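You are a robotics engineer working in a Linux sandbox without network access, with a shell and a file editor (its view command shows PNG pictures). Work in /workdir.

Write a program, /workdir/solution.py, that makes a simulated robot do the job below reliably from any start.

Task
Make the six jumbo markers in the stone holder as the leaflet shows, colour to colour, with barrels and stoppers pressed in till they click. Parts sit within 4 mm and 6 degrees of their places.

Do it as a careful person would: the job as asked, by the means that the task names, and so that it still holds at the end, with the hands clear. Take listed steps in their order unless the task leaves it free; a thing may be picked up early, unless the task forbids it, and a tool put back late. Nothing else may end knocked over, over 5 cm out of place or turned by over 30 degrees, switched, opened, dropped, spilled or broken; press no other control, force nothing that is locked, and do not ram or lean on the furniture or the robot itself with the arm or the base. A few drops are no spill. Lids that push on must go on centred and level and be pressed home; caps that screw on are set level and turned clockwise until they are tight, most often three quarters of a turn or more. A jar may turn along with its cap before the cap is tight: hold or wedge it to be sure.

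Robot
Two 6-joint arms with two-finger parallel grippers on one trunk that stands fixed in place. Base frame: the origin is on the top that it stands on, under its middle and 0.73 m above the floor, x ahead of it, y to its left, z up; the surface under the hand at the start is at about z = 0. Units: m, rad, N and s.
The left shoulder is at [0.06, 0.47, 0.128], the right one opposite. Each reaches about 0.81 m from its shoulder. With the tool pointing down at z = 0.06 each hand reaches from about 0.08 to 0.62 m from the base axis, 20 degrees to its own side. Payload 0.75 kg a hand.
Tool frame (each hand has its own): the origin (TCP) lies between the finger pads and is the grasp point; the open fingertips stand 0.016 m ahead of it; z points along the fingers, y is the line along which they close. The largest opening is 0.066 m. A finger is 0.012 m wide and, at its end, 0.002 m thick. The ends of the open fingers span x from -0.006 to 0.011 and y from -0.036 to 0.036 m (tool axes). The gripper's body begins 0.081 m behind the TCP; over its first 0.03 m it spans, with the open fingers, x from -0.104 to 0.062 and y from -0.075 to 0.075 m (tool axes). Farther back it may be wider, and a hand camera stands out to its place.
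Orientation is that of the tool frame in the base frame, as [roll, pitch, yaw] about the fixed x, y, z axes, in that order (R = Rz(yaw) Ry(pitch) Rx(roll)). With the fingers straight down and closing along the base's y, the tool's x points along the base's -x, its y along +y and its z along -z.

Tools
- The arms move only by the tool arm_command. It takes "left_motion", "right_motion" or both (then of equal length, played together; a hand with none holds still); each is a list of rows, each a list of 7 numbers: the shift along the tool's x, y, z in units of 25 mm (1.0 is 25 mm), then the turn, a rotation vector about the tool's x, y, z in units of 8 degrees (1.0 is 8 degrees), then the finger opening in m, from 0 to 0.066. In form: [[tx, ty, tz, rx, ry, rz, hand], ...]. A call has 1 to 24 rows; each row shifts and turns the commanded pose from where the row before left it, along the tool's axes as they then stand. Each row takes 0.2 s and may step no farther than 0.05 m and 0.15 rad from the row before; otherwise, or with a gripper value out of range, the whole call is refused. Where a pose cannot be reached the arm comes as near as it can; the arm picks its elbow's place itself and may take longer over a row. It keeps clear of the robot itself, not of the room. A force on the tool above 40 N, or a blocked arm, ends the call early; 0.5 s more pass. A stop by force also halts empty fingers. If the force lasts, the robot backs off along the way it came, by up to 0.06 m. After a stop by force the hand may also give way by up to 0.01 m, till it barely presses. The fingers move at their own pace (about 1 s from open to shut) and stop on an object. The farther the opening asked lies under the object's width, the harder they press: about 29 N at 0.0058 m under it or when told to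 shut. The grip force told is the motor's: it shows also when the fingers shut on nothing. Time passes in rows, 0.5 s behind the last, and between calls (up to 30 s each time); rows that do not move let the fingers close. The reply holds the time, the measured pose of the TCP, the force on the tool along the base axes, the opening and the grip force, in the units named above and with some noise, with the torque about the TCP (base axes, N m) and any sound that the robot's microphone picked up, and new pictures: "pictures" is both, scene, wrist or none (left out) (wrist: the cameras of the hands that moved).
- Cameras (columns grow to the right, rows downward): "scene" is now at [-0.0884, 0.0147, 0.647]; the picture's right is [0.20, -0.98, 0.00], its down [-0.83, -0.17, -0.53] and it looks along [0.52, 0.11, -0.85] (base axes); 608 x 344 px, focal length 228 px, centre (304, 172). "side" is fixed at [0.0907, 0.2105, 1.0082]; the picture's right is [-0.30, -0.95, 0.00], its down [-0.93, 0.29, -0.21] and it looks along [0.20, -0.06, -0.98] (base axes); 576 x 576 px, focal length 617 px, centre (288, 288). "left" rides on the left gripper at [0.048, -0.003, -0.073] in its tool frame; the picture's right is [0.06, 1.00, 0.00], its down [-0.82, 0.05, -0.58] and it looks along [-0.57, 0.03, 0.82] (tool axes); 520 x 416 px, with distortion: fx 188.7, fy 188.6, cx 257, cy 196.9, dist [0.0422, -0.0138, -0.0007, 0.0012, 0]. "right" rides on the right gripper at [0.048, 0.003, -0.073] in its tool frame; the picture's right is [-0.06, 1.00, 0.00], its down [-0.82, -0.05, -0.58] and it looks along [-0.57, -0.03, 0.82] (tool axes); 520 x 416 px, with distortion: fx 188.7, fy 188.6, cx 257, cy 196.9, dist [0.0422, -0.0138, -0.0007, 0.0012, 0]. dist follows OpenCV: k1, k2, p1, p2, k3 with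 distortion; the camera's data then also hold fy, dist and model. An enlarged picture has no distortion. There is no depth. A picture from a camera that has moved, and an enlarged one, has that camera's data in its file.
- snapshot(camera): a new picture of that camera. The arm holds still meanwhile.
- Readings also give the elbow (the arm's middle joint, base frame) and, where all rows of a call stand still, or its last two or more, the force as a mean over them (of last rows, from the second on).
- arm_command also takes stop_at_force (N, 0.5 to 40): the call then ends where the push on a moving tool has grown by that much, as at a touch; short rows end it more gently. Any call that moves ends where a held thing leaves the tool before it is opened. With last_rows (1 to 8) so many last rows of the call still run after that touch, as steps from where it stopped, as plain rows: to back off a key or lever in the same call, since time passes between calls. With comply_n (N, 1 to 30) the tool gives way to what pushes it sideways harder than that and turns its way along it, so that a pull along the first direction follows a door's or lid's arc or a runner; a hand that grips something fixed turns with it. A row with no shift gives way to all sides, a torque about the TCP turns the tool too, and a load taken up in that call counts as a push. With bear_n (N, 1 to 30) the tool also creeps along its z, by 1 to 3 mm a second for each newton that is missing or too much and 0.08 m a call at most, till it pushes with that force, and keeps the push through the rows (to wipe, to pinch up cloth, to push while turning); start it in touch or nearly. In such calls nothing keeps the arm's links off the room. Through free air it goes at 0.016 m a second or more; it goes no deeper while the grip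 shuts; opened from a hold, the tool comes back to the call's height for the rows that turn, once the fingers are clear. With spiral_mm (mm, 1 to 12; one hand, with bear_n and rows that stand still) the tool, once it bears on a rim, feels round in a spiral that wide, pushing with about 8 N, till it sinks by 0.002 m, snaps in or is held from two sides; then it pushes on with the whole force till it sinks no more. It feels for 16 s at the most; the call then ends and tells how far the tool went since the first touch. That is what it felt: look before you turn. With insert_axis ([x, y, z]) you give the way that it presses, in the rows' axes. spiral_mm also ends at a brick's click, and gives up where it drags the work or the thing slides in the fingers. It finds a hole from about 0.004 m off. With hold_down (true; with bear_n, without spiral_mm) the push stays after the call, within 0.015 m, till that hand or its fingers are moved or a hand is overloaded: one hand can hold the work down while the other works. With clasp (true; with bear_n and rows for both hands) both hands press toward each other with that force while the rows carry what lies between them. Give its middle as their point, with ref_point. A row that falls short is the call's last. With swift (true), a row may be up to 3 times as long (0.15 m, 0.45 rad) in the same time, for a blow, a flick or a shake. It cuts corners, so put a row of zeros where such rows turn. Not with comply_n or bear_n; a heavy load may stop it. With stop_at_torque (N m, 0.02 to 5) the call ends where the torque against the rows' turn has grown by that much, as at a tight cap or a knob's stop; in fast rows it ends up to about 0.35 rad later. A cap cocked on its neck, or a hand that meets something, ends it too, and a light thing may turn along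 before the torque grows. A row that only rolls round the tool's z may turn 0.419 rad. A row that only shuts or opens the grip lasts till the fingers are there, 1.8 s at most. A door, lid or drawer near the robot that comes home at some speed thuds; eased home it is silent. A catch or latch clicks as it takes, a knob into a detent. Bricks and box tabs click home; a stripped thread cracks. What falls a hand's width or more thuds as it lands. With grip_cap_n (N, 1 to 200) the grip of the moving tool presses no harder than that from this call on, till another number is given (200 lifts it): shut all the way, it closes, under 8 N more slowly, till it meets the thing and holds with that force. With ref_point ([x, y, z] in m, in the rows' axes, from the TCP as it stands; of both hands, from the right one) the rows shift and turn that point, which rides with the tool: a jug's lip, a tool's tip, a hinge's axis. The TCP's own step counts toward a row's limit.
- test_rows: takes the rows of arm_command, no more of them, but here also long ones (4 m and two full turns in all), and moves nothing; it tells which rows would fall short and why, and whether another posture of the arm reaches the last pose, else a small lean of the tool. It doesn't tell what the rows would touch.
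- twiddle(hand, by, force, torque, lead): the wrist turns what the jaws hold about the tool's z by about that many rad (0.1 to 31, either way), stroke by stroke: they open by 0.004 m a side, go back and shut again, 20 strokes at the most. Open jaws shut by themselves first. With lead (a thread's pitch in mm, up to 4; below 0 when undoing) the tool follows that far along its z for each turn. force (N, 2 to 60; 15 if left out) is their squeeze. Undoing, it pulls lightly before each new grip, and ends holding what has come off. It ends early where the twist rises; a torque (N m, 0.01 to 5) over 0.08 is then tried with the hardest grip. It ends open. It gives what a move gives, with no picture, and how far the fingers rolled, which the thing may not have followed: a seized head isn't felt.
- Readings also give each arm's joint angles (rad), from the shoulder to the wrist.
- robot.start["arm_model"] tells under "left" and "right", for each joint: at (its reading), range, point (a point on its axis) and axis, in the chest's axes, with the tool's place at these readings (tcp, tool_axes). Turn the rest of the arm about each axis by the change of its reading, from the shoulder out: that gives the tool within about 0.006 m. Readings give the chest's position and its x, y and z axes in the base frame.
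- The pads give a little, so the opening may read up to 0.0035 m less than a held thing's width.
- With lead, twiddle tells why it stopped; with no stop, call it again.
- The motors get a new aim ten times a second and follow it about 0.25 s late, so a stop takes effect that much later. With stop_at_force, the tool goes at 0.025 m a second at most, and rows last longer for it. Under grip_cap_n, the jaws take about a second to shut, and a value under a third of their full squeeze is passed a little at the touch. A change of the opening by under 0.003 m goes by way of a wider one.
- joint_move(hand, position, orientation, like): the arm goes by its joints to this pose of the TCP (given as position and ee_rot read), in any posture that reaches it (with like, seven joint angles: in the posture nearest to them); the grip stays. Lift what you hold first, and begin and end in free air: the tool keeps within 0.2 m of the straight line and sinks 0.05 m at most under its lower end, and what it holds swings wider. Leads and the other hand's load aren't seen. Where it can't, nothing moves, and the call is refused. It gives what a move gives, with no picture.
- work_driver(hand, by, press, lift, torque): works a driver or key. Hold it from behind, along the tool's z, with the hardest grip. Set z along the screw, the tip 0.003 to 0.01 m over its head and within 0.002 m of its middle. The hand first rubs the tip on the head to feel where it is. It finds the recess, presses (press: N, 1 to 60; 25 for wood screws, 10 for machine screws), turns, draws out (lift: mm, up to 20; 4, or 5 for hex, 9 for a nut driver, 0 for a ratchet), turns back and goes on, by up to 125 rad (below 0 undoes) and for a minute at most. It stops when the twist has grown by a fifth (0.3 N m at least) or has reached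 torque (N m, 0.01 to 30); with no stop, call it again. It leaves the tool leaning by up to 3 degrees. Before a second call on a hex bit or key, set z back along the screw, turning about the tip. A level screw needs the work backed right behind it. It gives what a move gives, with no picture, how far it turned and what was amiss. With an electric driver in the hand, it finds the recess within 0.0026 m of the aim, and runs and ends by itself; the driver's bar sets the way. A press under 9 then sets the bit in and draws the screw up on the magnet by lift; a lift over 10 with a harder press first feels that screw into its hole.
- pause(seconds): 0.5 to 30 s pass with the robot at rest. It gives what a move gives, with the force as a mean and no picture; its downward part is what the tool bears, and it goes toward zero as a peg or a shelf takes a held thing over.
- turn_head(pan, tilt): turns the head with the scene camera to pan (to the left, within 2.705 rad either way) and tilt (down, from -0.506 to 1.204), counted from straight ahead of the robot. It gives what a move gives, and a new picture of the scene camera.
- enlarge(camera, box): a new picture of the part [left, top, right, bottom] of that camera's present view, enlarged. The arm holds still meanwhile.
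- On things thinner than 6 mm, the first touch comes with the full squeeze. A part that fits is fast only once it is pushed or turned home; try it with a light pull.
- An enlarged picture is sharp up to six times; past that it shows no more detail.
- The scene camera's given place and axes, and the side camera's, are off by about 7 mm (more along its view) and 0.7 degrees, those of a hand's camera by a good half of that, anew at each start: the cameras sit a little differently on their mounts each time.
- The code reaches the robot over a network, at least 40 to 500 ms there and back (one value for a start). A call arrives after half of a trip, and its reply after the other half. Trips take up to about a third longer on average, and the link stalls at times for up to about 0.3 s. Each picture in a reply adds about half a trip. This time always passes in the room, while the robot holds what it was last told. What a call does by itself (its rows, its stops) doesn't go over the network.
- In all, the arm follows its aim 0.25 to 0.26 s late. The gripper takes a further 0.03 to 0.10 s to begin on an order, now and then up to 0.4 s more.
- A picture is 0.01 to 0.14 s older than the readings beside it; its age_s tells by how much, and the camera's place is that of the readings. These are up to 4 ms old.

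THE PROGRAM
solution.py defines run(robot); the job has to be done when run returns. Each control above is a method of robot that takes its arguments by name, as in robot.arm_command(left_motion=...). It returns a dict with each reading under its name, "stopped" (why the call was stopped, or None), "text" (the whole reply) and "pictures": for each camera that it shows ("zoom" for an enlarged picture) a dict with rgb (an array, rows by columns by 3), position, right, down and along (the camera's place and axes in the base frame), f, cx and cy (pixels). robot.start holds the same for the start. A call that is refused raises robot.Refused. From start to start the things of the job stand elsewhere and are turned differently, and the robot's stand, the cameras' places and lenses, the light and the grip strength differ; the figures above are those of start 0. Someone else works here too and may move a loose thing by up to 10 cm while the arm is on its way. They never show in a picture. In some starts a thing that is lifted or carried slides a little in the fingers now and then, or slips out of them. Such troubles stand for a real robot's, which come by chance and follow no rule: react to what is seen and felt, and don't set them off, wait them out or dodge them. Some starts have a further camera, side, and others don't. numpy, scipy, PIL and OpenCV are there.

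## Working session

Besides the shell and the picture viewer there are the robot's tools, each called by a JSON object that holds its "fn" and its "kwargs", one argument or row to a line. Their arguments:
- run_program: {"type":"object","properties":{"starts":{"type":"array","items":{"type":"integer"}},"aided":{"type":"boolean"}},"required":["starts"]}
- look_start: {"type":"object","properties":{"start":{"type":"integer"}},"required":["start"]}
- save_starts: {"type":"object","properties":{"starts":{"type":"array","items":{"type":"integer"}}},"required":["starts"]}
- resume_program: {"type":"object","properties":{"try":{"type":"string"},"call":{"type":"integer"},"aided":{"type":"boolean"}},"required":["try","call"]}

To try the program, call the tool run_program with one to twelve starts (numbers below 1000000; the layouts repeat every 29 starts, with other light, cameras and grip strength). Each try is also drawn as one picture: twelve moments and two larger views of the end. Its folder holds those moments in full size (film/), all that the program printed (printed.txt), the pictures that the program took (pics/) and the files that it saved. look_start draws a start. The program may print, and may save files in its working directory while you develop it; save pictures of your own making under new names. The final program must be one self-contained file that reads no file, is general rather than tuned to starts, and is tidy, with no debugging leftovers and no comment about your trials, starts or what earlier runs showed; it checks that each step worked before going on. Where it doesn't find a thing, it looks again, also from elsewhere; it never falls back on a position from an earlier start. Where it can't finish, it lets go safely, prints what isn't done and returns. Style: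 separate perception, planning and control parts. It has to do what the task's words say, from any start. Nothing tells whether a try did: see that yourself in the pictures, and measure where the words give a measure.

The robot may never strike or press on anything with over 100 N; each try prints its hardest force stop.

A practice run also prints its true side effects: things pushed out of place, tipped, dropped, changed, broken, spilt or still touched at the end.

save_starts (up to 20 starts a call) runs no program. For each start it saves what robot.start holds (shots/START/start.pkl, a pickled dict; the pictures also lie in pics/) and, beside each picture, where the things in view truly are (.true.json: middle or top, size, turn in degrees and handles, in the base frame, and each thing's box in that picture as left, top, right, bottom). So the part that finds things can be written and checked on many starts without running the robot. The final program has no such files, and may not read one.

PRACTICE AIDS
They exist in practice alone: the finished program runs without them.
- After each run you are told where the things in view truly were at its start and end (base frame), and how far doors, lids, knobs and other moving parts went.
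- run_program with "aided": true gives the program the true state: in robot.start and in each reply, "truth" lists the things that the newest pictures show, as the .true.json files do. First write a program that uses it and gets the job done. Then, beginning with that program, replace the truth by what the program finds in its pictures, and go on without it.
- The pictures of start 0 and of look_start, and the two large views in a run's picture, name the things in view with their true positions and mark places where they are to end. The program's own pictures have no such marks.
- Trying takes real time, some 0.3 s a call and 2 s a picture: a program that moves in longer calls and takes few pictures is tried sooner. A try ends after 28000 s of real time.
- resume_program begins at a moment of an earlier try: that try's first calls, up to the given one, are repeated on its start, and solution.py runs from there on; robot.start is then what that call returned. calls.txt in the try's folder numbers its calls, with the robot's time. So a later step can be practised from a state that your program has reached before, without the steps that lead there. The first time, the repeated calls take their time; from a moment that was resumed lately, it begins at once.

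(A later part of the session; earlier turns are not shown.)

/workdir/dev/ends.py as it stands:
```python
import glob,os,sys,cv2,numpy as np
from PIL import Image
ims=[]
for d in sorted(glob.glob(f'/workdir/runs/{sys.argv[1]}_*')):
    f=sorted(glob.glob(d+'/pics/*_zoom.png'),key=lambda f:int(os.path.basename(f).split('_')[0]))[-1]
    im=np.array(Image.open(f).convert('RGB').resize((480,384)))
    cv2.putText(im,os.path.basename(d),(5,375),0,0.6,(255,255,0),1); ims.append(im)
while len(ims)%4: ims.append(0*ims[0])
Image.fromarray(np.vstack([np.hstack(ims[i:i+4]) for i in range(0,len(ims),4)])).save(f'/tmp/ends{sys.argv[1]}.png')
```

View /tmp/bs.png

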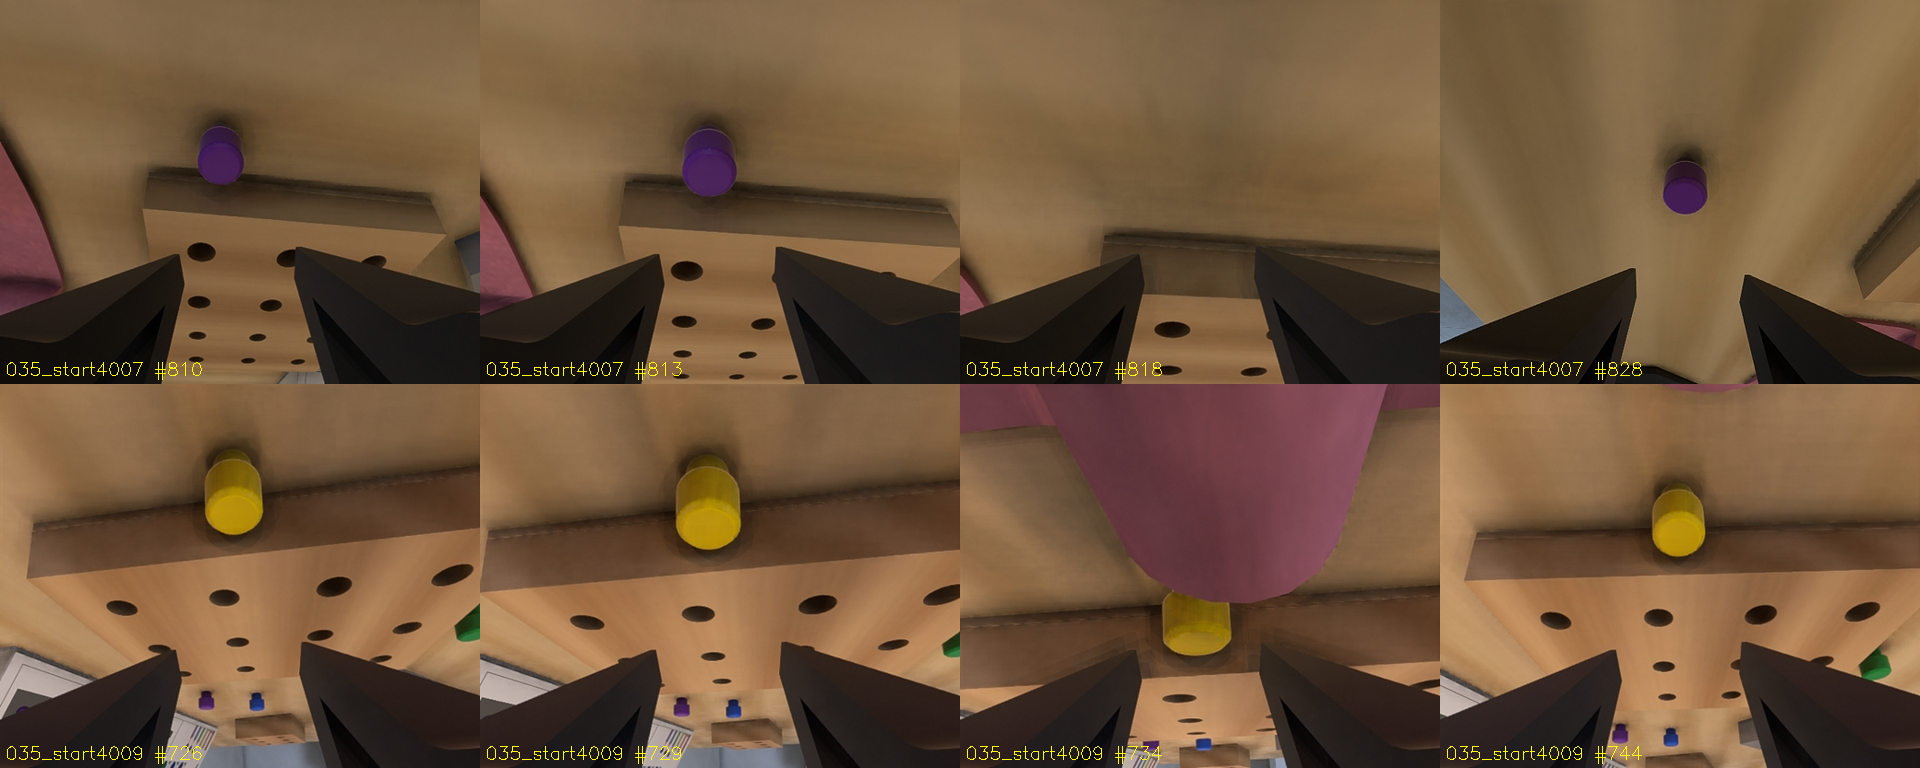

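{"fn": "run_program", "kwargs": {
  "starts": [4019,4020,4021,4022,4023,4024,4025,4026,4027,4028,4029,4030]
}}

```text
start 4019: the program ran to its end; ended at 1020 s after 974 calls; force stops 0; side effects: none; picture: runs/036_start4019/film.png
truly, at the start (base frame, m): stone marker holder middle [0.256, 0.208, 0.02], turned -28.0 degrees; red ink core middle [0.312, -0.146, 0.047], turned -89.0 degrees; orange ink core middle [0.36, -0.146, 0.047], turned -89.0 degrees; yellow ink core middle [0.311, -0.05, 0.047], turned -89.0 degrees; green ink core middle [0.36, -0.098, 0.047], turned -89.0 degrees; blue ink core middle [0.312, -0.098, 0.047], turned -89.0 degrees; purple ink core middle [0.359, -0.05, 0.047], turned -89.0 degrees; red marker barrel middle [0.31, 0.403, 0.071], turned -102.0 degrees; red end stopper middle [0.31, -0.183, 0.011], turned 43.0 degrees; orange marker barrel middle [0.273, 0.459, 0.071], turned -102.0 degrees; orange end stopper middle [0.154, 0.071, 0.011], turned 85.0 degrees; yellow marker barrel middle [0.3, 0.356, 0.071], turned -102.0 degrees; yellow end stopper middle [0.424, 0.129, 0.011], turned 122.0 degrees; green marker barrel middle [0.253, 0.365, 0.071], turned -102.0 degrees; green end stopper middle [0.485, -0.106, 0.011], turned 136.0 degrees; blue marker barrel middle [0.32, 0.45, 0.071], turned -102.0 degrees
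truly, at the end (base frame, m): stone marker holder middle [0.256, 0.208, 0.02], turned -28.0 degrees; red ink core middle [0.164, 0.258, 0.087], turned -71.0 degrees; orange ink core middle [0.2, 0.237, 0.087], turned -81.0 degrees; yellow ink core middle [0.238, 0.217, 0.087], turned -98.0 degrees; green ink core middle [0.275, 0.199, 0.087], turned -65.0 degrees; blue ink core middle [0.312, 0.178, 0.087], turned -69.0 degrees; purple ink core middle [0.348, 0.157, 0.087], turned -71.0 degrees; red marker barrel middle [0.163, 0.257, 0.075], turned -163.0 degrees; red end stopper middle [0.164, 0.257, 0.142], turned 19.0 degrees; orange marker barrel middle [0.201, 0.237, 0.075], turned -127.0 degrees; orange end stopper middle [0.201, 0.237, 0.142], turned 89.0 degrees; yellow marker barrel middle [0.238, 0.217, 0.075], turned -90.0 degrees; yellow end stopper middle [0.238, 0.217, 0.142], turned -143.0 degrees; green marker barrel middle [0.275, 0.198, 0.075], turned 108.0 degrees; green end stopper middle [0.275, 0.199, 0.142], turned 114.0 degrees; blue marker barrel middle [0.311, 0.178, 0.075], turned 95.0 degrees
All six markers are made.

start 4020: the program ran to its end; ended at 884 s after 945 calls; force stops 0; side effects: none; picture: runs/036_start4020/film.png
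truly, at the start (base frame, m): stone marker holder middle [0.286, 0.067, 0.02], turned -64.0 degrees; red ink core middle [0.342, -0.252, 0.047], turned -92.0 degrees; orange ink core middle [0.39, -0.254, 0.047], turned -92.0 degrees; yellow ink core middle [0.346, -0.156, 0.047], turned -92.0 degrees; green ink core middle [0.392, -0.206, 0.047], turned -92.0 degrees; blue ink core middle [0.344, -0.204, 0.047], turned -92.0 degrees; purple ink core middle [0.394, -0.158, 0.047], turned -92.0 degrees; red marker barrel middle [0.259, 0.335, 0.071], turned -62.0 degrees; red end stopper middle [0.464, -0.203, 0.011], turned 105.0 degrees; orange marker barrel middle [0.194, 0.354, 0.071], turned -62.0 degrees; orange end stopper middle [0.185, -0.209, 0.011], turned -51.0 degrees; yellow marker barrel middle [0.282, 0.293, 0.071], turned -62.0 degrees; yellow end stopper middle [0.18, -0.145, 0.011], turned 40.0 degrees; green marker barrel middle [0.239, 0.27, 0.071], turned -62.0 degrees; green end stopper middle [0.235, -0.108, 0.011], turned 48.0 degrees; blue marker barrel middle [0.236, 0.377, 0.071], turned -62.0 degrees
truly, at the end (base frame, m): stone marker holder middle [0.286, 0.067, 0.02], turned -64.0 degrees; red ink core middle [0.239, 0.161, 0.087], turned -106.0 degrees; orange ink core middle [0.259, 0.124, 0.087], turned -92.0 degrees; yellow ink core middle [0.277, 0.086, 0.087], turned -27.0 degrees; green ink core middle [0.296, 0.047, 0.087], turned -71.0 degrees; blue ink core middle [0.313, 0.01, 0.087], turned -101.0 degrees; purple ink core middle [0.333, -0.027, 0.087], turned -78.0 degrees; red marker barrel middle [0.239, 0.161, 0.075], turned -63.0 degrees; red end stopper middle [0.239, 0.162, 0.142], turned 73.0 degrees; orange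 marker barrel middle [0.259, 0.124, 0.075], turned -147.0 degrees; orange end stopper middle [0.259, 0.124, 0.142], turned 46.0 degrees; yellow marker barrel middle [0.277, 0.085, 0.075], turned -41.0 degrees; yellow end stopper middle [0.277, 0.085, 0.142], turned 65.0 degrees; green marker barrel middle [0.296, 0.048, 0.075], turned -59.0 degrees; green end stopper middle [0.296, 0.047, 0.142], turned 55.0 degrees; blue marker barrel middle [0.314, 0.01, 0.075], turned -64.0 degrees
All six markers are made.

start 4021: the program ran to its end; ended at 933 s after 889 calls; force stops 0; side effects: none; picture: runs/036_start4021/film.png
truly, at the start (base frame, m): stone marker holder middle [0.36, 0.127, 0.02], turned 86.0 degrees; red ink core middle [0.343, -0.164, 0.047], turned -86.0 degrees; orange ink core middle [0.391, -0.161, 0.047], turned -86.0 degrees; yellow ink core middle [0.337, -0.068, 0.047], turned -86.0 degrees; green ink core middle [0.388, -0.113, 0.047], turned -86.0 degrees; blue ink core middle [0.34, -0.116, 0.047], turned -86.0 degrees; purple ink core middle [0.385, -0.065, 0.047], turned -86.0 degrees; red marker barrel middle [0.331, 0.42, 0.071], turned -104.0 degrees; red end stopper middle [0.445, -0.192, 0.011], turned -69.0 degrees; orange marker barrel middle [0.297, 0.478, 0.071], turned -104.0 degrees; orange end stopper middle [0.16, 0.104, 0.011], turned -110.0 degrees; yellow marker barrel middle [0.32, 0.373, 0.071], turned -104.0 degrees; yellow end stopper middle [0.282, 0.032, 0.011], turned 41.0 degrees; green marker barrel middle [0.273, 0.385, 0.071], turned -104.0 degrees; green end stopper middle [0.168, -0.2, 0.011], turned 119.0 degrees; blue marker barrel middle [0.343, 0.466, 0.071], turned -104.0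 degrees
truly, at the end (base frame, m): stone marker holder middle [0.36, 0.127, 0.02], turned 86.0 degrees; red ink core middle [0.352, 0.023, 0.087], turned -125.0 degrees; orange ink core middle [0.357, 0.064, 0.087], turned -102.0 degrees; yellow ink core middle [0.358, 0.106, 0.087], turned -42.0 degrees; green ink core middle [0.361, 0.148, 0.087], turned -70.0 degrees; blue ink core middle [0.366, 0.191, 0.087], turned -57.0 degrees; purple ink core middle [0.369, 0.232, 0.087], turned -84.0 degrees; red marker barrel middle [0.353, 0.023, 0.075], turned -157.0 degrees; red end stopper middle [0.354, 0.023, 0.142], turned -114.0 degrees; orange marker barrel middle [0.356, 0.064, 0.075], turned -142.0 degrees; orange end stopper middle [0.356, 0.063, 0.142], turned -127.0 degrees; yellow marker barrel middle [0.359, 0.106, 0.075], turned -131.0 degrees; yellow end stopper middle [0.359, 0.106, 0.142], turned 35.0 degrees; green marker barrel middle [0.362, 0.148, 0.075], turned -145.0 degrees; green end stopper middle [0.363, 0.147, 0.142], turned 153.0 degrees; blue marker barrel middle [0.365, 0.19, 0.075], turned -165.0 degrees
All six markers are made.

start 4022: the program ran to its end; ended at 934 s after 870 calls; force stops 0; side effects: none; picture: runs/036_start4022/film.png
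truly, at the start (base frame, m): stone marker holder middle [0.285, 0.075, 0.02], turned -92.0 degrees; red ink core middle [0.325, -0.287, 0.047], turned -92.0 degrees; orange ink core middle [0.373, -0.289, 0.047], turned -92.0 degrees; yellow ink core middle [0.328, -0.191, 0.047], turned -92.0 degrees; green ink core middle [0.374, -0.241, 0.047], turned -92.0 degrees; blue ink core middle [0.327, -0.239, 0.047], turned -92.0 degrees; purple ink core middle [0.376, -0.193, 0.047], turned -92.0 degrees; red marker barrel middle [0.251, 0.323, 0.071], turned -99.0 degrees; red end stopper middle [0.272, -0.327, 0.011], turned -41.0 degrees; orange marker barrel middle [0.211, 0.378, 0.071], turned -99.0 degrees; orange end stopper middle [0.185, -0.113, 0.011], turned 80.0 degrees; yellow marker barrel middle [0.243, 0.276, 0.071], turned -99.0 degrees; yellow end stopper middle [0.447, -0.254, 0.011], turned -139.0 degrees; green marker barrel middle [0.195, 0.283, 0.071], turned -99.0 degrees; green end stopper middle [0.36, 0.013, 0.011], turned 62.0 degrees; blue marker barrel middle [0.258, 0.37, 0.071], turned -99.0 degrees
truly, at the end (base frame, m): stone marker holder middle [0.285, 0.075, 0.02], turned -92.0 degrees; red ink core middle [0.289, 0.182, 0.087], turned -114.0 degrees; orange ink core middle [0.287, 0.138, 0.087], turned -98.0 degrees; yellow ink core middle [0.287, 0.096, 0.087], turned -29.0 degrees; green ink core middle [0.283, 0.053, 0.087], turned -89.0 degrees; blue ink core middle [0.283, 0.012, 0.087], turned -98.0 degrees; purple ink core middle [0.28, -0.03, 0.087], turned -91.0 degrees; red marker barrel middle [0.289, 0.181, 0.075], turned -139.0 degrees; red end stopper middle [0.289, 0.181, 0.142], turned -51.0 degrees;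 orange marker barrel middle [0.288, 0.138, 0.075], turned -21.0 degrees; orange end stopper middle [0.288, 0.138, 0.142], turned 96.0 degrees; yellow marker barrel middle [0.286, 0.096, 0.075], turned -36.0 degrees; yellow end stopper middle [0.286, 0.096, 0.142], turned -130.0 degrees; green marker barrel middle [0.284, 0.053, 0.075], turned -130.0 degrees; green end stopper middle [0.284, 0.052, 0.142], turned 113.0 degrees; blue marker barrel middle [0.283, 0.012, 0.075], turned -138.0 degrees
All six markers are made.

start 4023: the program ran to its end; ended at 1127 s after 839 calls; force stops 0; side effects: none; picture: runs/036_start4023/film.png
truly, at the start (base frame, m): stone marker holder middle [0.25, 0.089, 0.02], turned 41.0 degrees; red ink core middle [0.347, -0.253, 0.047], turned -90.0 degrees; orange ink core middle [0.395, -0.253, 0.047], turned -90.0 degrees; yellow ink core middle [0.347, -0.157, 0.047], turned -90.0 degrees; green ink core middle [0.395, -0.205, 0.047], turned -90.0 degrees; blue ink core middle [0.347, -0.205, 0.047], turned -90.0 degrees; purple ink core middle [0.395, -0.157, 0.047], turned -90.0 degrees; red marker barrel middle [0.223, 0.337, 0.071], turned -68.0 degrees; red end stopper middle [0.398, -0.058, 0.011], turned -26.0 degrees; orange marker barrel middle [0.16, 0.364, 0.071], turned -68.0 degrees; orange end stopper middle [0.459, -0.284, 0.011], turned -18.0 degrees; yellow marker barrel middle [0.241, 0.293, 0.071], turned -68.0 degrees; yellow end stopper middle [0.421, -0.099, 0.011], turned 33.0 degrees; green marker barrel middle [0.196, 0.275, 0.071], turned -68.0 degrees; green end stopper middle [0.317, -0.117, 0.011], turned -136.0 degrees; blue marker barrel middle [0.205, 0.382,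 0.071], turned -68.0 degrees
truly, at the end (base frame, m): stone marker holder middle [0.25, 0.089, 0.02], turned 41.0 degrees; red ink core middle [0.17, 0.021, 0.087], turned -85.0 degrees; orange ink core middle [0.202, 0.047, 0.087], turned -45.0 degrees; yellow ink core middle [0.233, 0.074, 0.087], turned -19.0 degrees; green ink core middle [0.265, 0.103, 0.087], turned -86.0 degrees; blue ink core middle [0.297, 0.13, 0.087], turned -99.0 degrees; purple ink core middle [0.33, 0.156, 0.087], turned -136.0 degrees; red marker barrel middle [0.171, 0.02, 0.075], turned -67.0 degrees; red end stopper middle [0.17, 0.02, 0.142], turned 13.0 degrees; orange marker barrel middle [0.202, 0.048, 0.075], turned -177.0 degrees; orange end stopper middle [0.202, 0.048, 0.142], turned -22.0 degrees; yellow marker barrel middle [0.234, 0.075, 0.075], turned -98.0 degrees; yellow end stopper middle [0.234, 0.075, 0.142], turned 16.0 degrees; green marker barrel middle [0.266, 0.102, 0.075], turned -112.0 degrees; green end stopper middle [0.266, 0.102, 0.142], turned -106.0 degrees; blue marker barrel middle [0.298, 0.13, 0.075], turned -115.0 degrees
the purple ink core does not show in its place; looking again
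All six markers are made.

start 4024: the program ran to its end; ended at 956 s after 847 calls; force stops 0; side effects: none; picture: runs/036_start4024/film.png
truly, at the start (base frame, m): stone marker holder middle [0.188, 0.072, 0.02], turned 113.0 degrees; red ink core middle [0.358, -0.239, 0.047], turned -91.0 degrees; orange ink core middle [0.406, -0.239, 0.047], turned -91.0 degrees; yellow ink core middle [0.359, -0.143, 0.047], turned -91.0 degrees; green ink core middle [0.406, -0.191, 0.047], turned -91.0 degrees; blue ink core middle [0.358, -0.191, 0.047], turned -91.0 degrees; purple ink core middle [0.407, -0.143, 0.047], turned -91.0 degrees; red marker barrel middle [0.246, 0.309, 0.071], turned -113.0 degrees; red end stopper middle [0.415, 0.021, 0.011], turned -80.0 degrees; orange marker barrel middle [0.22, 0.371, 0.071], turned -113.0 degrees; orange end stopper middle [0.475, -0.27, 0.011], turned -127.0 degrees; yellow marker barrel middle [0.227, 0.264, 0.071], turned -113.0 degrees; yellow end stopper middle [0.2, -0.125, 0.011], turned -153.0 degrees; green marker barrel middle [0.183, 0.283, 0.071], turned -113.0 degrees; green end stopper middle [0.34, -0.309, 0.011], turned -65.0 degrees; blue marker barrel middle [0.264, 0.353, 0.071], turned -113.0 degrees
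truly, at the end (base frame, m): stone marker holder middle [0.188, 0.072, 0.02], turned 113.0 degrees; red ink core middle [0.229, -0.024, 0.087], turned -82.0 degrees; orange ink core middle [0.213, 0.014, 0.087], turned -66.0 degrees; yellow ink core middle [0.196, 0.052, 0.087], turned -47.0 degrees; green ink core middle [0.178, 0.091, 0.087], turned -101.0 degrees; blue ink core middle [0.163, 0.129, 0.087], turned -84.0 degrees; purple ink core middle [0.145, 0.168, 0.087], turned -82.0 degrees; red marker barrel middle [0.23, -0.025, 0.075], turned -163.0 degrees; red end stopper middle [0.229, -0.025, 0.142], turned -87.0 degrees; orange marker barrel middle [0.213, 0.014, 0.075], turned -135.0 degrees; orange end stopper middle [0.213, 0.014, 0.142], turned -85.0 degrees; yellow marker barrel middle [0.196, 0.052, 0.075], turned -152.0 degrees; yellow end stopper middle [0.195, 0.052, 0.142], turned -76.0 degrees; green marker barrel middle [0.179, 0.091, 0.075], turned -164.0 degrees; green end stopper middle [0.179, 0.091, 0.142], turned -53.0 degrees; blue marker barrel middle [0.163, 0.13, 0.075], turned -150.0 degrees
All six markers are made.

start 4025: the program ran to its end; ended at 875 s after 849 calls; force stops 0; side effects: none; picture: runs/036_start4025/film.png
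truly, at the start (base frame, m): stone marker holder middle [0.216, 0.083, 0.02], turned 5.0 degrees; red ink core middle [0.308, -0.27, 0.047], turned -111.0 degrees; orange ink core middle [0.353, -0.287, 0.047], turned -111.0 degrees; yellow ink core middle [0.343, -0.18, 0.047], turned -111.0 degrees; green ink core middle [0.37, -0.242, 0.047], turned -111.0 degrees; blue ink core middle [0.326, -0.225, 0.047], turned -111.0 degrees; purple ink core middle [0.388, -0.198, 0.047], turned -111.0 degrees; red marker barrel middle [0.22, 0.279, 0.071], turned -119.0 degrees; red end stopper middle [0.334, -0.046, 0.011], turned 89.0 degrees; orange marker barrel middle [0.201, 0.344, 0.071], turned -119.0 degrees; orange end stopper middle [0.165, -0.005, 0.011], turned -27.0 degrees; yellow marker barrel middle [0.197, 0.237, 0.071], turned -119.0 degrees; yellow end stopper middle [0.325, -0.001, 0.011], turned -90.0 degrees; green marker barrel middle [0.155, 0.26, 0.071], turned -119.0 degrees; green end stopper middle [0.155, -0.219, 0.011], turned -58.0 degrees; blue marker barrel middle [0.243, 0.321, 0.071], turned -119.0 degrees
truly, at the end (base frame, m): stone marker holder middle [0.216, 0.083, 0.02], turned 5.0 degrees; red ink core middle [0.111, 0.074, 0.087], turned 7.0 degrees; orange ink core middle [0.153, 0.079, 0.087], turned -45.0 degrees; yellow ink core middle [0.194, 0.082, 0.087], turned -41.0 degrees; green ink core middle [0.238, 0.085, 0.087], turned -115.0 degrees; blue ink core middle [0.28, 0.089, 0.087], turned -38.0 degrees; purple ink core middle [0.321, 0.092, 0.087], turned -50.0 degrees; red marker barrel middle [0.111, 0.074, 0.075], turned -179.0 degrees; red end stopper middle [0.111, 0.074, 0.142], turned 64.0 degrees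; orange marker barrel middle [0.154, 0.078, 0.075], turned 166.0 degrees; orange end stopper middle [0.154, 0.079, 0.142], turned -48.0 degrees; yellow marker barrel middle [0.195, 0.081, 0.075], turned 154.0 degrees; yellow end stopper middle [0.195, 0.082, 0.142], turned -27.0 degrees; green marker barrel middle [0.237, 0.085, 0.075], turned -153.0 degrees; green end stopper middle [0.237, 0.086, 0.142], turned 4.0 degrees; blue marker barrel middle [0.279, 0.089, 0.075], turned 154.0 degrees
All six markers are made.

start 4026: the program ran to its end; ended at 1008 s after 944 calls; force stops 0; side effects: none; picture: runs/036_start4026/film.png
truly, at the start (base frame, m): stone marker holder middle [0.195, 0.139, 0.02], turned 164.0 degrees; red ink core middle [0.347, -0.153, 0.047], turned -90.0 degrees; orange ink core middle [0.395, -0.153, 0.047], turned -90.0 degrees; yellow ink core middle [0.347, -0.057, 0.047], turned -90.0 degrees; green ink core middle [0.395, -0.105, 0.047], turned -90.0 degrees; blue ink core middle [0.347, -0.105, 0.047], turned -90.0 degrees; purple ink core middle [0.395, -0.057, 0.047], turned -90.0 degrees; red marker barrel middle [0.294, 0.387, 0.071], turned -81.0 degrees; red end stopper middle [0.462, -0.175, 0.011], turned 168.0 degrees; orange marker barrel middle [0.239, 0.427, 0.071], turned -81.0 degrees; orange end stopper middle [0.284, 0.059, 0.01], turned -11.0 degrees; yellow marker barrel middle [0.301, 0.34, 0.071], turned -81.0 degrees; yellow end stopper middle [0.329, 0.017, 0.011], turned -24.0 degrees; green marker barrel middle [0.253, 0.332, 0.071], turned -81.0 degrees; green end stopper middle [0.286, -0.211, 0.011], turned 92.0 degrees; blue marker barrel middle [0.286, 0.435, 0.071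], turned -81.0 degrees
truly, at the end (base frame, m): stone marker holder middle [0.195, 0.139, 0.02], turned 164.0 degrees; red ink core middle [0.295, 0.11, 0.087], turned -101.0 degrees; orange ink core middle [0.255, 0.122, 0.087], turned -31.0 degrees; yellow ink core middle [0.216, 0.134, 0.087], turned -87.0 degrees; green ink core middle [0.175, 0.146, 0.087], turned -115.0 degrees; blue ink core middle [0.135, 0.157, 0.087], turned -94.0 degrees; purple ink core middle [0.094, 0.169, 0.087], turned -114.0 degrees; red marker barrel middle [0.296, 0.11, 0.075], turned -168.0 degrees; red end stopper middle [0.296, 0.11, 0.142], turned -123.0 degrees; orange marker barrel middle [0.255, 0.122, 0.075], turned -113.0 degrees; orange end stopper middle [0.255, 0.122, 0.142], turned -63.0 degrees; yellow marker barrel middle [0.215, 0.133, 0.075], turned -140.0 degrees; yellow end stopper middle [0.215, 0.133, 0.142], turned -48.0 degrees; green marker barrel middle [0.175, 0.145, 0.075], turned -85.0 degrees; green end stopper middle [0.175, 0.145, 0.142], turned 29.0 degrees; blue marker barrel middle [0.135, 0.157, 0.075], turned -129.0 degrees
there is no way to take the orange stopper where it seems to be; looking again
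All six markers are made.

start 4027: the program ran to its end; ended at 1325 s after 989 calls; force stops 0; side effects: none; picture: runs/036_start4027/film.png
truly, at the start (base frame, m): stone marker holder middle [0.295, 0.176, 0.02], turned -73.0 degrees; red ink core middle [0.333, -0.201, 0.047], turned -89.0 degrees; orange ink core middle [0.381, -0.2, 0.047], turned -89.0 degrees; yellow ink core middle [0.331, -0.105, 0.047], turned -89.0 degrees; green ink core middle [0.38, -0.152, 0.047], turned -89.0 degrees; blue ink core middle [0.332, -0.153, 0.047], turned -89.0 degrees; purple ink core middle [0.379, -0.104, 0.047], turned -89.0 degrees; red marker barrel middle [0.322, 0.409, 0.071], turned -98.0 degrees; red end stopper middle [0.449, -0.085, 0.011], turned 120.0 degrees; orange marker barrel middle [0.281, 0.463, 0.071], turned -98.0 degrees; orange end stopper middle [0.318, 0.005, 0.011], turned -90.0 degrees; yellow marker barrel middle [0.316, 0.362, 0.071], turned -98.0 degrees; yellow end stopper middle [0.205, -0.046, 0.011], turned -113.0 degrees; green marker barrel middle [0.268, 0.368, 0.071], turned -98.0 degrees; green end stopper middle [0.449, -0.212, 0.009], turned -98.0 degrees; blue marker barrel middle [0.329, 0.457, 0.071], turned -98.0 degrees
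truly, at the end (base frame, m): stone marker holder middle [0.295, 0.176, 0.02], turned -73.0 degrees; red ink core middle [0.264, 0.275, 0.087], turned -42.0 degrees; orange ink core middle [0.276, 0.236, 0.087], turned -57.0 degrees; yellow ink core middle [0.29, 0.196, 0.087], turned -56.0 degrees; green ink core middle [0.302, 0.156, 0.087], turned -167.0 degrees; blue ink core middle [0.314, 0.116, 0.087], turned -99.0 degrees; purple ink core middle [0.325, 0.075, 0.087], turned -79.0 degrees; red marker barrel middle [0.265, 0.276, 0.075], turned -127.0 degrees; red end stopper middle [0.264, 0.276, 0.142], turned 133.0 degrees; orange marker barrel middle [0.277, 0.236, 0.075], turned -28.0 degrees; orange end stopper middle [0.277, 0.236, 0.142], turned -176.0 degrees; yellow marker barrel middle [0.289, 0.196, 0.075], turned -15.0 degrees; yellow end stopper middle [0.289, 0.196, 0.142], turned -83.0 degrees; green marker barrel middle [0.301, 0.156, 0.075], turned -150.0 degrees; green end stopper middle [0.302, 0.156, 0.142], turned -106.0 degrees; blue marker barrel middle [0.313, 0.116, 0.075], turned -40.0 degrees
All six markers are made.

start 4028: the program ran to its end; ended at 1058 s after 951 calls; force stops 0; side effects: none; picture: runs/036_start4028/film.png
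truly, at the start (base frame, m): stone marker holder middle [0.173, 0.182, 0.02], turned 148.0 degrees; red ink core middle [0.348, -0.122, 0.047], turned -84.0 degrees; orange ink core middle [0.396, -0.117, 0.047], turned -84.0 degrees; yellow ink core middle [0.338, -0.027, 0.047], turned -84.0 degrees; green ink core middle [0.391, -0.07, 0.047], turned -84.0 degrees; blue ink core middle [0.343, -0.074, 0.047], turned -84.0 degrees; purple ink core middle [0.386, -0.022, 0.047], turned -84.0 degrees; red marker barrel middle [0.406, 0.329, 0.071], turned -84.0 degrees; red end stopper middle [0.414, 0.045, 0.011], turned -43.0 degrees; orange marker barrel middle [0.354, 0.373, 0.071], turned -84.0 degrees; orange end stopper middle [0.367, 0.121, 0.011], turned 104.0 degrees; yellow marker barrel middle [0.411, 0.282, 0.071], turned -84.0 degrees; yellow end stopper middle [0.46, -0.163, 0.011], turned -51.0 degrees; green marker barrel middle [0.363, 0.277, 0.071], turned -84.0 degrees; green end stopper middle [0.18, 0.046, 0.011], turned 77.0 degrees; blue marker barrel middle [0.402, 0.377, 0.071], turned -84.0 degrees
truly, at the end (base frame, m): stone marker holder middle [0.173, 0.182, 0.02], turned 148.0 degrees; red ink core middle [0.262, 0.127, 0.087], turned -21.0 degrees; orange ink core middle [0.227, 0.149, 0.087], turned -103.0 degrees; yellow ink core middle [0.19, 0.17, 0.087], turned -96.0 degrees; green ink core middle [0.156, 0.193, 0.087], turned -61.0 degrees; blue ink core middle [0.119, 0.215, 0.087], turned -98.0 degrees; purple ink core middle [0.085, 0.237, 0.087], turned -143.0 degrees; red marker barrel middle [0.262, 0.126, 0.075], turned -142.0 degrees; red end stopper middle [0.262, 0.126, 0.142], turned -45.0 degrees; orange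 marker barrel middle [0.226, 0.149, 0.075], turned -118.0 degrees; orange end stopper middle [0.227, 0.149, 0.142], turned 80.0 degrees; yellow marker barrel middle [0.191, 0.171, 0.075], turned -132.0 degrees; yellow end stopper middle [0.191, 0.171, 0.142], turned -76.0 degrees; green marker barrel middle [0.155, 0.192, 0.075], turned -89.0 degrees; green end stopper middle [0.155, 0.192, 0.142], turned 101.0 degrees; blue marker barrel middle [0.119, 0.214, 0.075], turned -140.0 degrees
All six markers are made.

start 4029: the program ran to its end; ended at 1099 s after 978 calls; force stops 0; side effects: none; picture: runs/036_start4029/film.png
truly, at the start (base frame, m): stone marker holder middle [0.136, 0.221, 0.02], turned -157.0 degrees; red ink core middle [0.346, -0.164, 0.047], turned -93.0 degrees; orange ink core middle [0.393, -0.167, 0.047], turned -93.0 degrees; yellow ink core middle [0.35, -0.069, 0.047], turned -93.0 degrees; green ink core middle [0.396, -0.119, 0.047], turned -93.0 degrees; blue ink core middle [0.348, -0.116, 0.047], turned -93.0 degrees; purple ink core middle [0.398, -0.071, 0.047], turned -93.0 degrees; red marker barrel middle [0.332, 0.41, 0.071], turned -119.0 degrees; red end stopper middle [0.354, -0.002, 0.011], turned -31.0 degrees; orange marker barrel middle [0.314, 0.475, 0.071], turned -119.0 degrees; orange end stopper middle [0.407, 0.218, 0.011], turned -55.0 degrees; yellow marker barrel middle [0.308, 0.368, 0.071], turned -119.0 degrees; yellow end stopper middle [0.275, 0.073, 0.011], turned -66.0 degrees; green marker barrel middle [0.267, 0.392, 0.071], turned -119.0 degrees; green end stopper middle [0.196, -0.145, 0.011], turned -93.0 degrees; blue marker barrel middle [0.355, 0.452, 0.071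], turned -119.0 degrees
truly, at the end (base frame, m): stone marker holder middle [0.136, 0.22, 0.02], turned -157.0 degrees; red ink core middle [0.233, 0.261, 0.087], turned -28.0 degrees; orange ink core middle [0.194, 0.244, 0.087], turned -69.0 degrees; yellow ink core middle [0.156, 0.229, 0.087], turned -94.0 degrees; green ink core middle [0.118, 0.212, 0.087], turned -103.0 degrees; blue ink core middle [0.079, 0.195, 0.087], turned -122.0 degrees; purple ink core middle [0.04, 0.179, 0.087], turned -127.0 degrees; red marker barrel middle [0.233, 0.26, 0.075], turned -149.0 degrees; red end stopper middle [0.233, 0.26, 0.142], turned -36.0 degrees; orange marker barrel middle [0.194, 0.244, 0.075], turned -109.0 degrees; orange end stopper middle [0.195, 0.244, 0.142], turned -93.0 degrees; yellow marker barrel middle [0.155, 0.228, 0.075], turned -109.0 degrees; yellow end stopper middle [0.155, 0.228, 0.142], turned -46.0 degrees; green marker barrel middle [0.117, 0.212, 0.075], turned -134.0 degrees; green end stopper middle [0.117, 0.211, 0.142], turned -99.0 degrees; blue marker barrel middle [0.078, 0.196, 0.075], turned -133.0 degrees
All six markers are made.

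start 4030: the program ran to its end; ended at 1144 s after 860 calls; force stops 0; side effects: none; picture: runs/036_start4030/film.png
truly, at the start (base frame, m): stone marker holder middle [0.183, 0.022, 0.02], turned -86.0 degrees; red ink core middle [0.316, -0.303, 0.047], turned -87.0 degrees; orange ink core middle [0.364, -0.301, 0.047], turned -87.0 degrees; yellow ink core middle [0.311, -0.207, 0.047], turned -87.0 degrees; green ink core middle [0.361, -0.253, 0.047], turned -87.0 degrees; blue ink core middle [0.313, -0.255, 0.047], turned -87.0 degrees; purple ink core middle [0.359, -0.205, 0.047], turned -87.0 degrees; red marker barrel middle [0.228, 0.256, 0.071], turned -117.0 degrees; red end stopper middle [0.463, -0.333, 0.011], turned 45.0 degrees; orange marker barrel middle [0.207, 0.321, 0.071], turned -117.0 degrees; orange end stopper middle [0.43, 0.056, 0.011], turned -85.0 degrees; yellow marker barrel middle [0.206, 0.213, 0.071], turned -117.0 degrees; yellow end stopper middle [0.366, -0.129, 0.011], turned -19.0 degrees; green marker barrel middle [0.163, 0.235, 0.071], turned -117.0 degrees; green end stopper middle [0.181, -0.245, 0.011], turned -44.0 degrees; blue marker barrel middle [0.25, 0.299, 0.071], turned -117.0 degrees
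truly, at the end (base frame, m): stone marker holder middle [0.183, 0.022, 0.02], turned -86.0 degrees; red ink core middle [0.176, 0.126, 0.087], turned -62.0 degrees; orange ink core middle [0.178, 0.085, 0.087], turned -82.0 degrees; yellow ink core middle [0.18, 0.043, 0.087], turned -27.0 degrees; green ink core middle [0.183, 0.001, 0.087], turned -68.0 degrees; blue ink core middle [0.188, -0.041, 0.087], turned -26.0 degrees; purple ink core middle [0.189, -0.082, 0.087], turned -32.0 degrees; red marker barrel middle [0.176, 0.127, 0.075], turned -139.0 degrees; red end stopper middle [0.176, 0.127, 0.142], turned 163.0 degrees; orange marker barrel middle [0.179, 0.084, 0.075], turned -9.0 degrees; orange end stopper middle [0.179, 0.084, 0.142], turned -116.0 degrees; yellow marker barrel middle [0.181, 0.043, 0.075], turned 178.0 degrees; yellow end stopper middle [0.181, 0.043, 0.142], turned 53.0 degrees; green marker barrel middle [0.184, 0.001, 0.075], turned -131.0 degrees; green end stopper middle [0.184, 0.001, 0.142], turned 30.0 degrees; blue marker barrel middle [0.187, -0.041, 0.075], turned 176.0 degrees
All six markers are made.
```

```bash
cd /workdir && cmp solution.py old/final_035.py && echo same && python3 dev/ends.py 036 && ls -d runs/* 2>/dev/null | tail -5; ls; cat dev/before_survey.py
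```

```text
same
runs/036_start4026
runs/036_start4027
runs/036_start4028
runs/036_start4029
runs/036_start4030
__pycache__
dev
old
pics
runs
shots
solution.py
src
start0
import glob,os,sys,cv2,numpy as np
from PIL import Image
rows=[]
for run in sys.argv[1:]:
    d='/workdir/runs/'+run
    L=[l.split() for l in open(d+'/calls.txt')]
    en=[int(l[0]) for l in L if l[-1]=='enlarge']; th=[int(l[0]) for l in L if l[-1]=='turn_head']; print(run,th)
    fs=sorted(glob.glob(d+'/pics/*_zoom.png'),key=lambda f:int(os.path.basename(f).split('_')[0]))[-len(en):]
    k=sum(c<th[-1] for c in en); ims=[]
    for i in (k-3,k-2,k-1,k+4):
        im=np.array(Image.open(fs[i]).convert('RGB').resize((480,384))); cv2.putText(im,f'{run} #{en[i]}',(5,375),0,0.6,(255,255,0),1); ims.append(im)
    rows.append(np.hstack(ims))
Image.fromarray(np.vstack(rows)).save('/tmp/bs.png')
```

View /tmp/ends036.png

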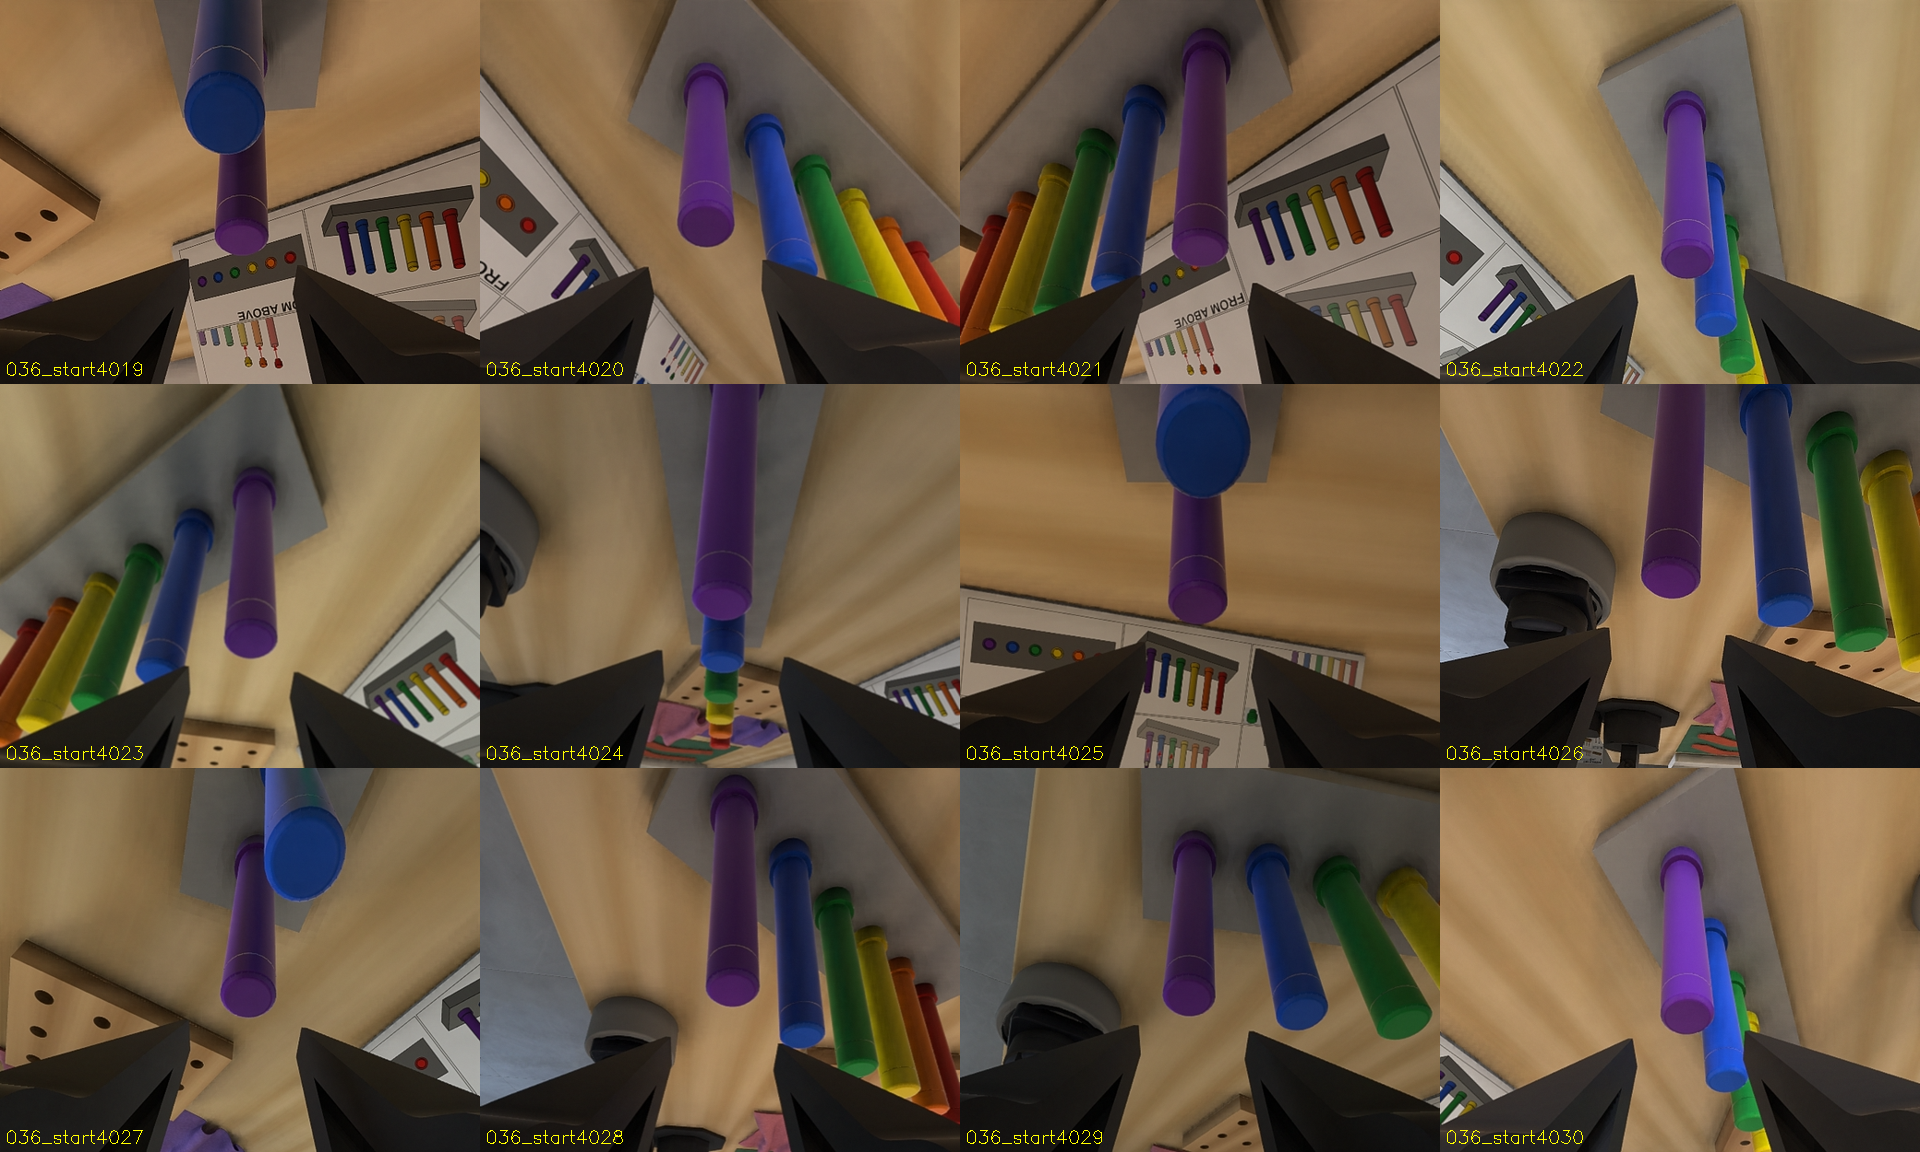

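```bash
cd /workdir && cat runs/036_start4023/printed.txt; cat runs/036_start4026/printed.txt; grep -n turn_head runs/036_start4023/calls.txt runs/036_start4026/calls.txt; sed 's/th\[-1\]/th[int(os.environ.get("K",-1))]/' dev/before_survey.py > /tmp/bs2.py; K=-2 python3 /tmp/bs2.py 036_start4023; cp /tmp/bs.png /tmp/bs4023.png; python3 dev/before_survey.py 036_start4026
```

```text
the purple ink core does not show in its place; looking again
All six markers are made.
there is no way to take the orange stopper where it seems to be; looking again
All six markers are made.
runs/036_start4023/calls.txt:7:7 12.5 s turn_head
runs/036_start4023/calls.txt:299:299 389.4 s turn_head
runs/036_start4023/calls.txt:567:567 744.8 s turn_head
runs/036_start4023/calls.txt:577:577 762.8 s turn_head
runs/036_start4026/calls.txt:7:7 9.1 s turn_head
runs/036_start4026/calls.txt:296:296 292.9 s turn_head
runs/036_start4026/calls.txt:576:576 586.7 s turn_head
036_start4023 [7, 299, 567, 577]
036_start4026 [7, 296, 576]
```

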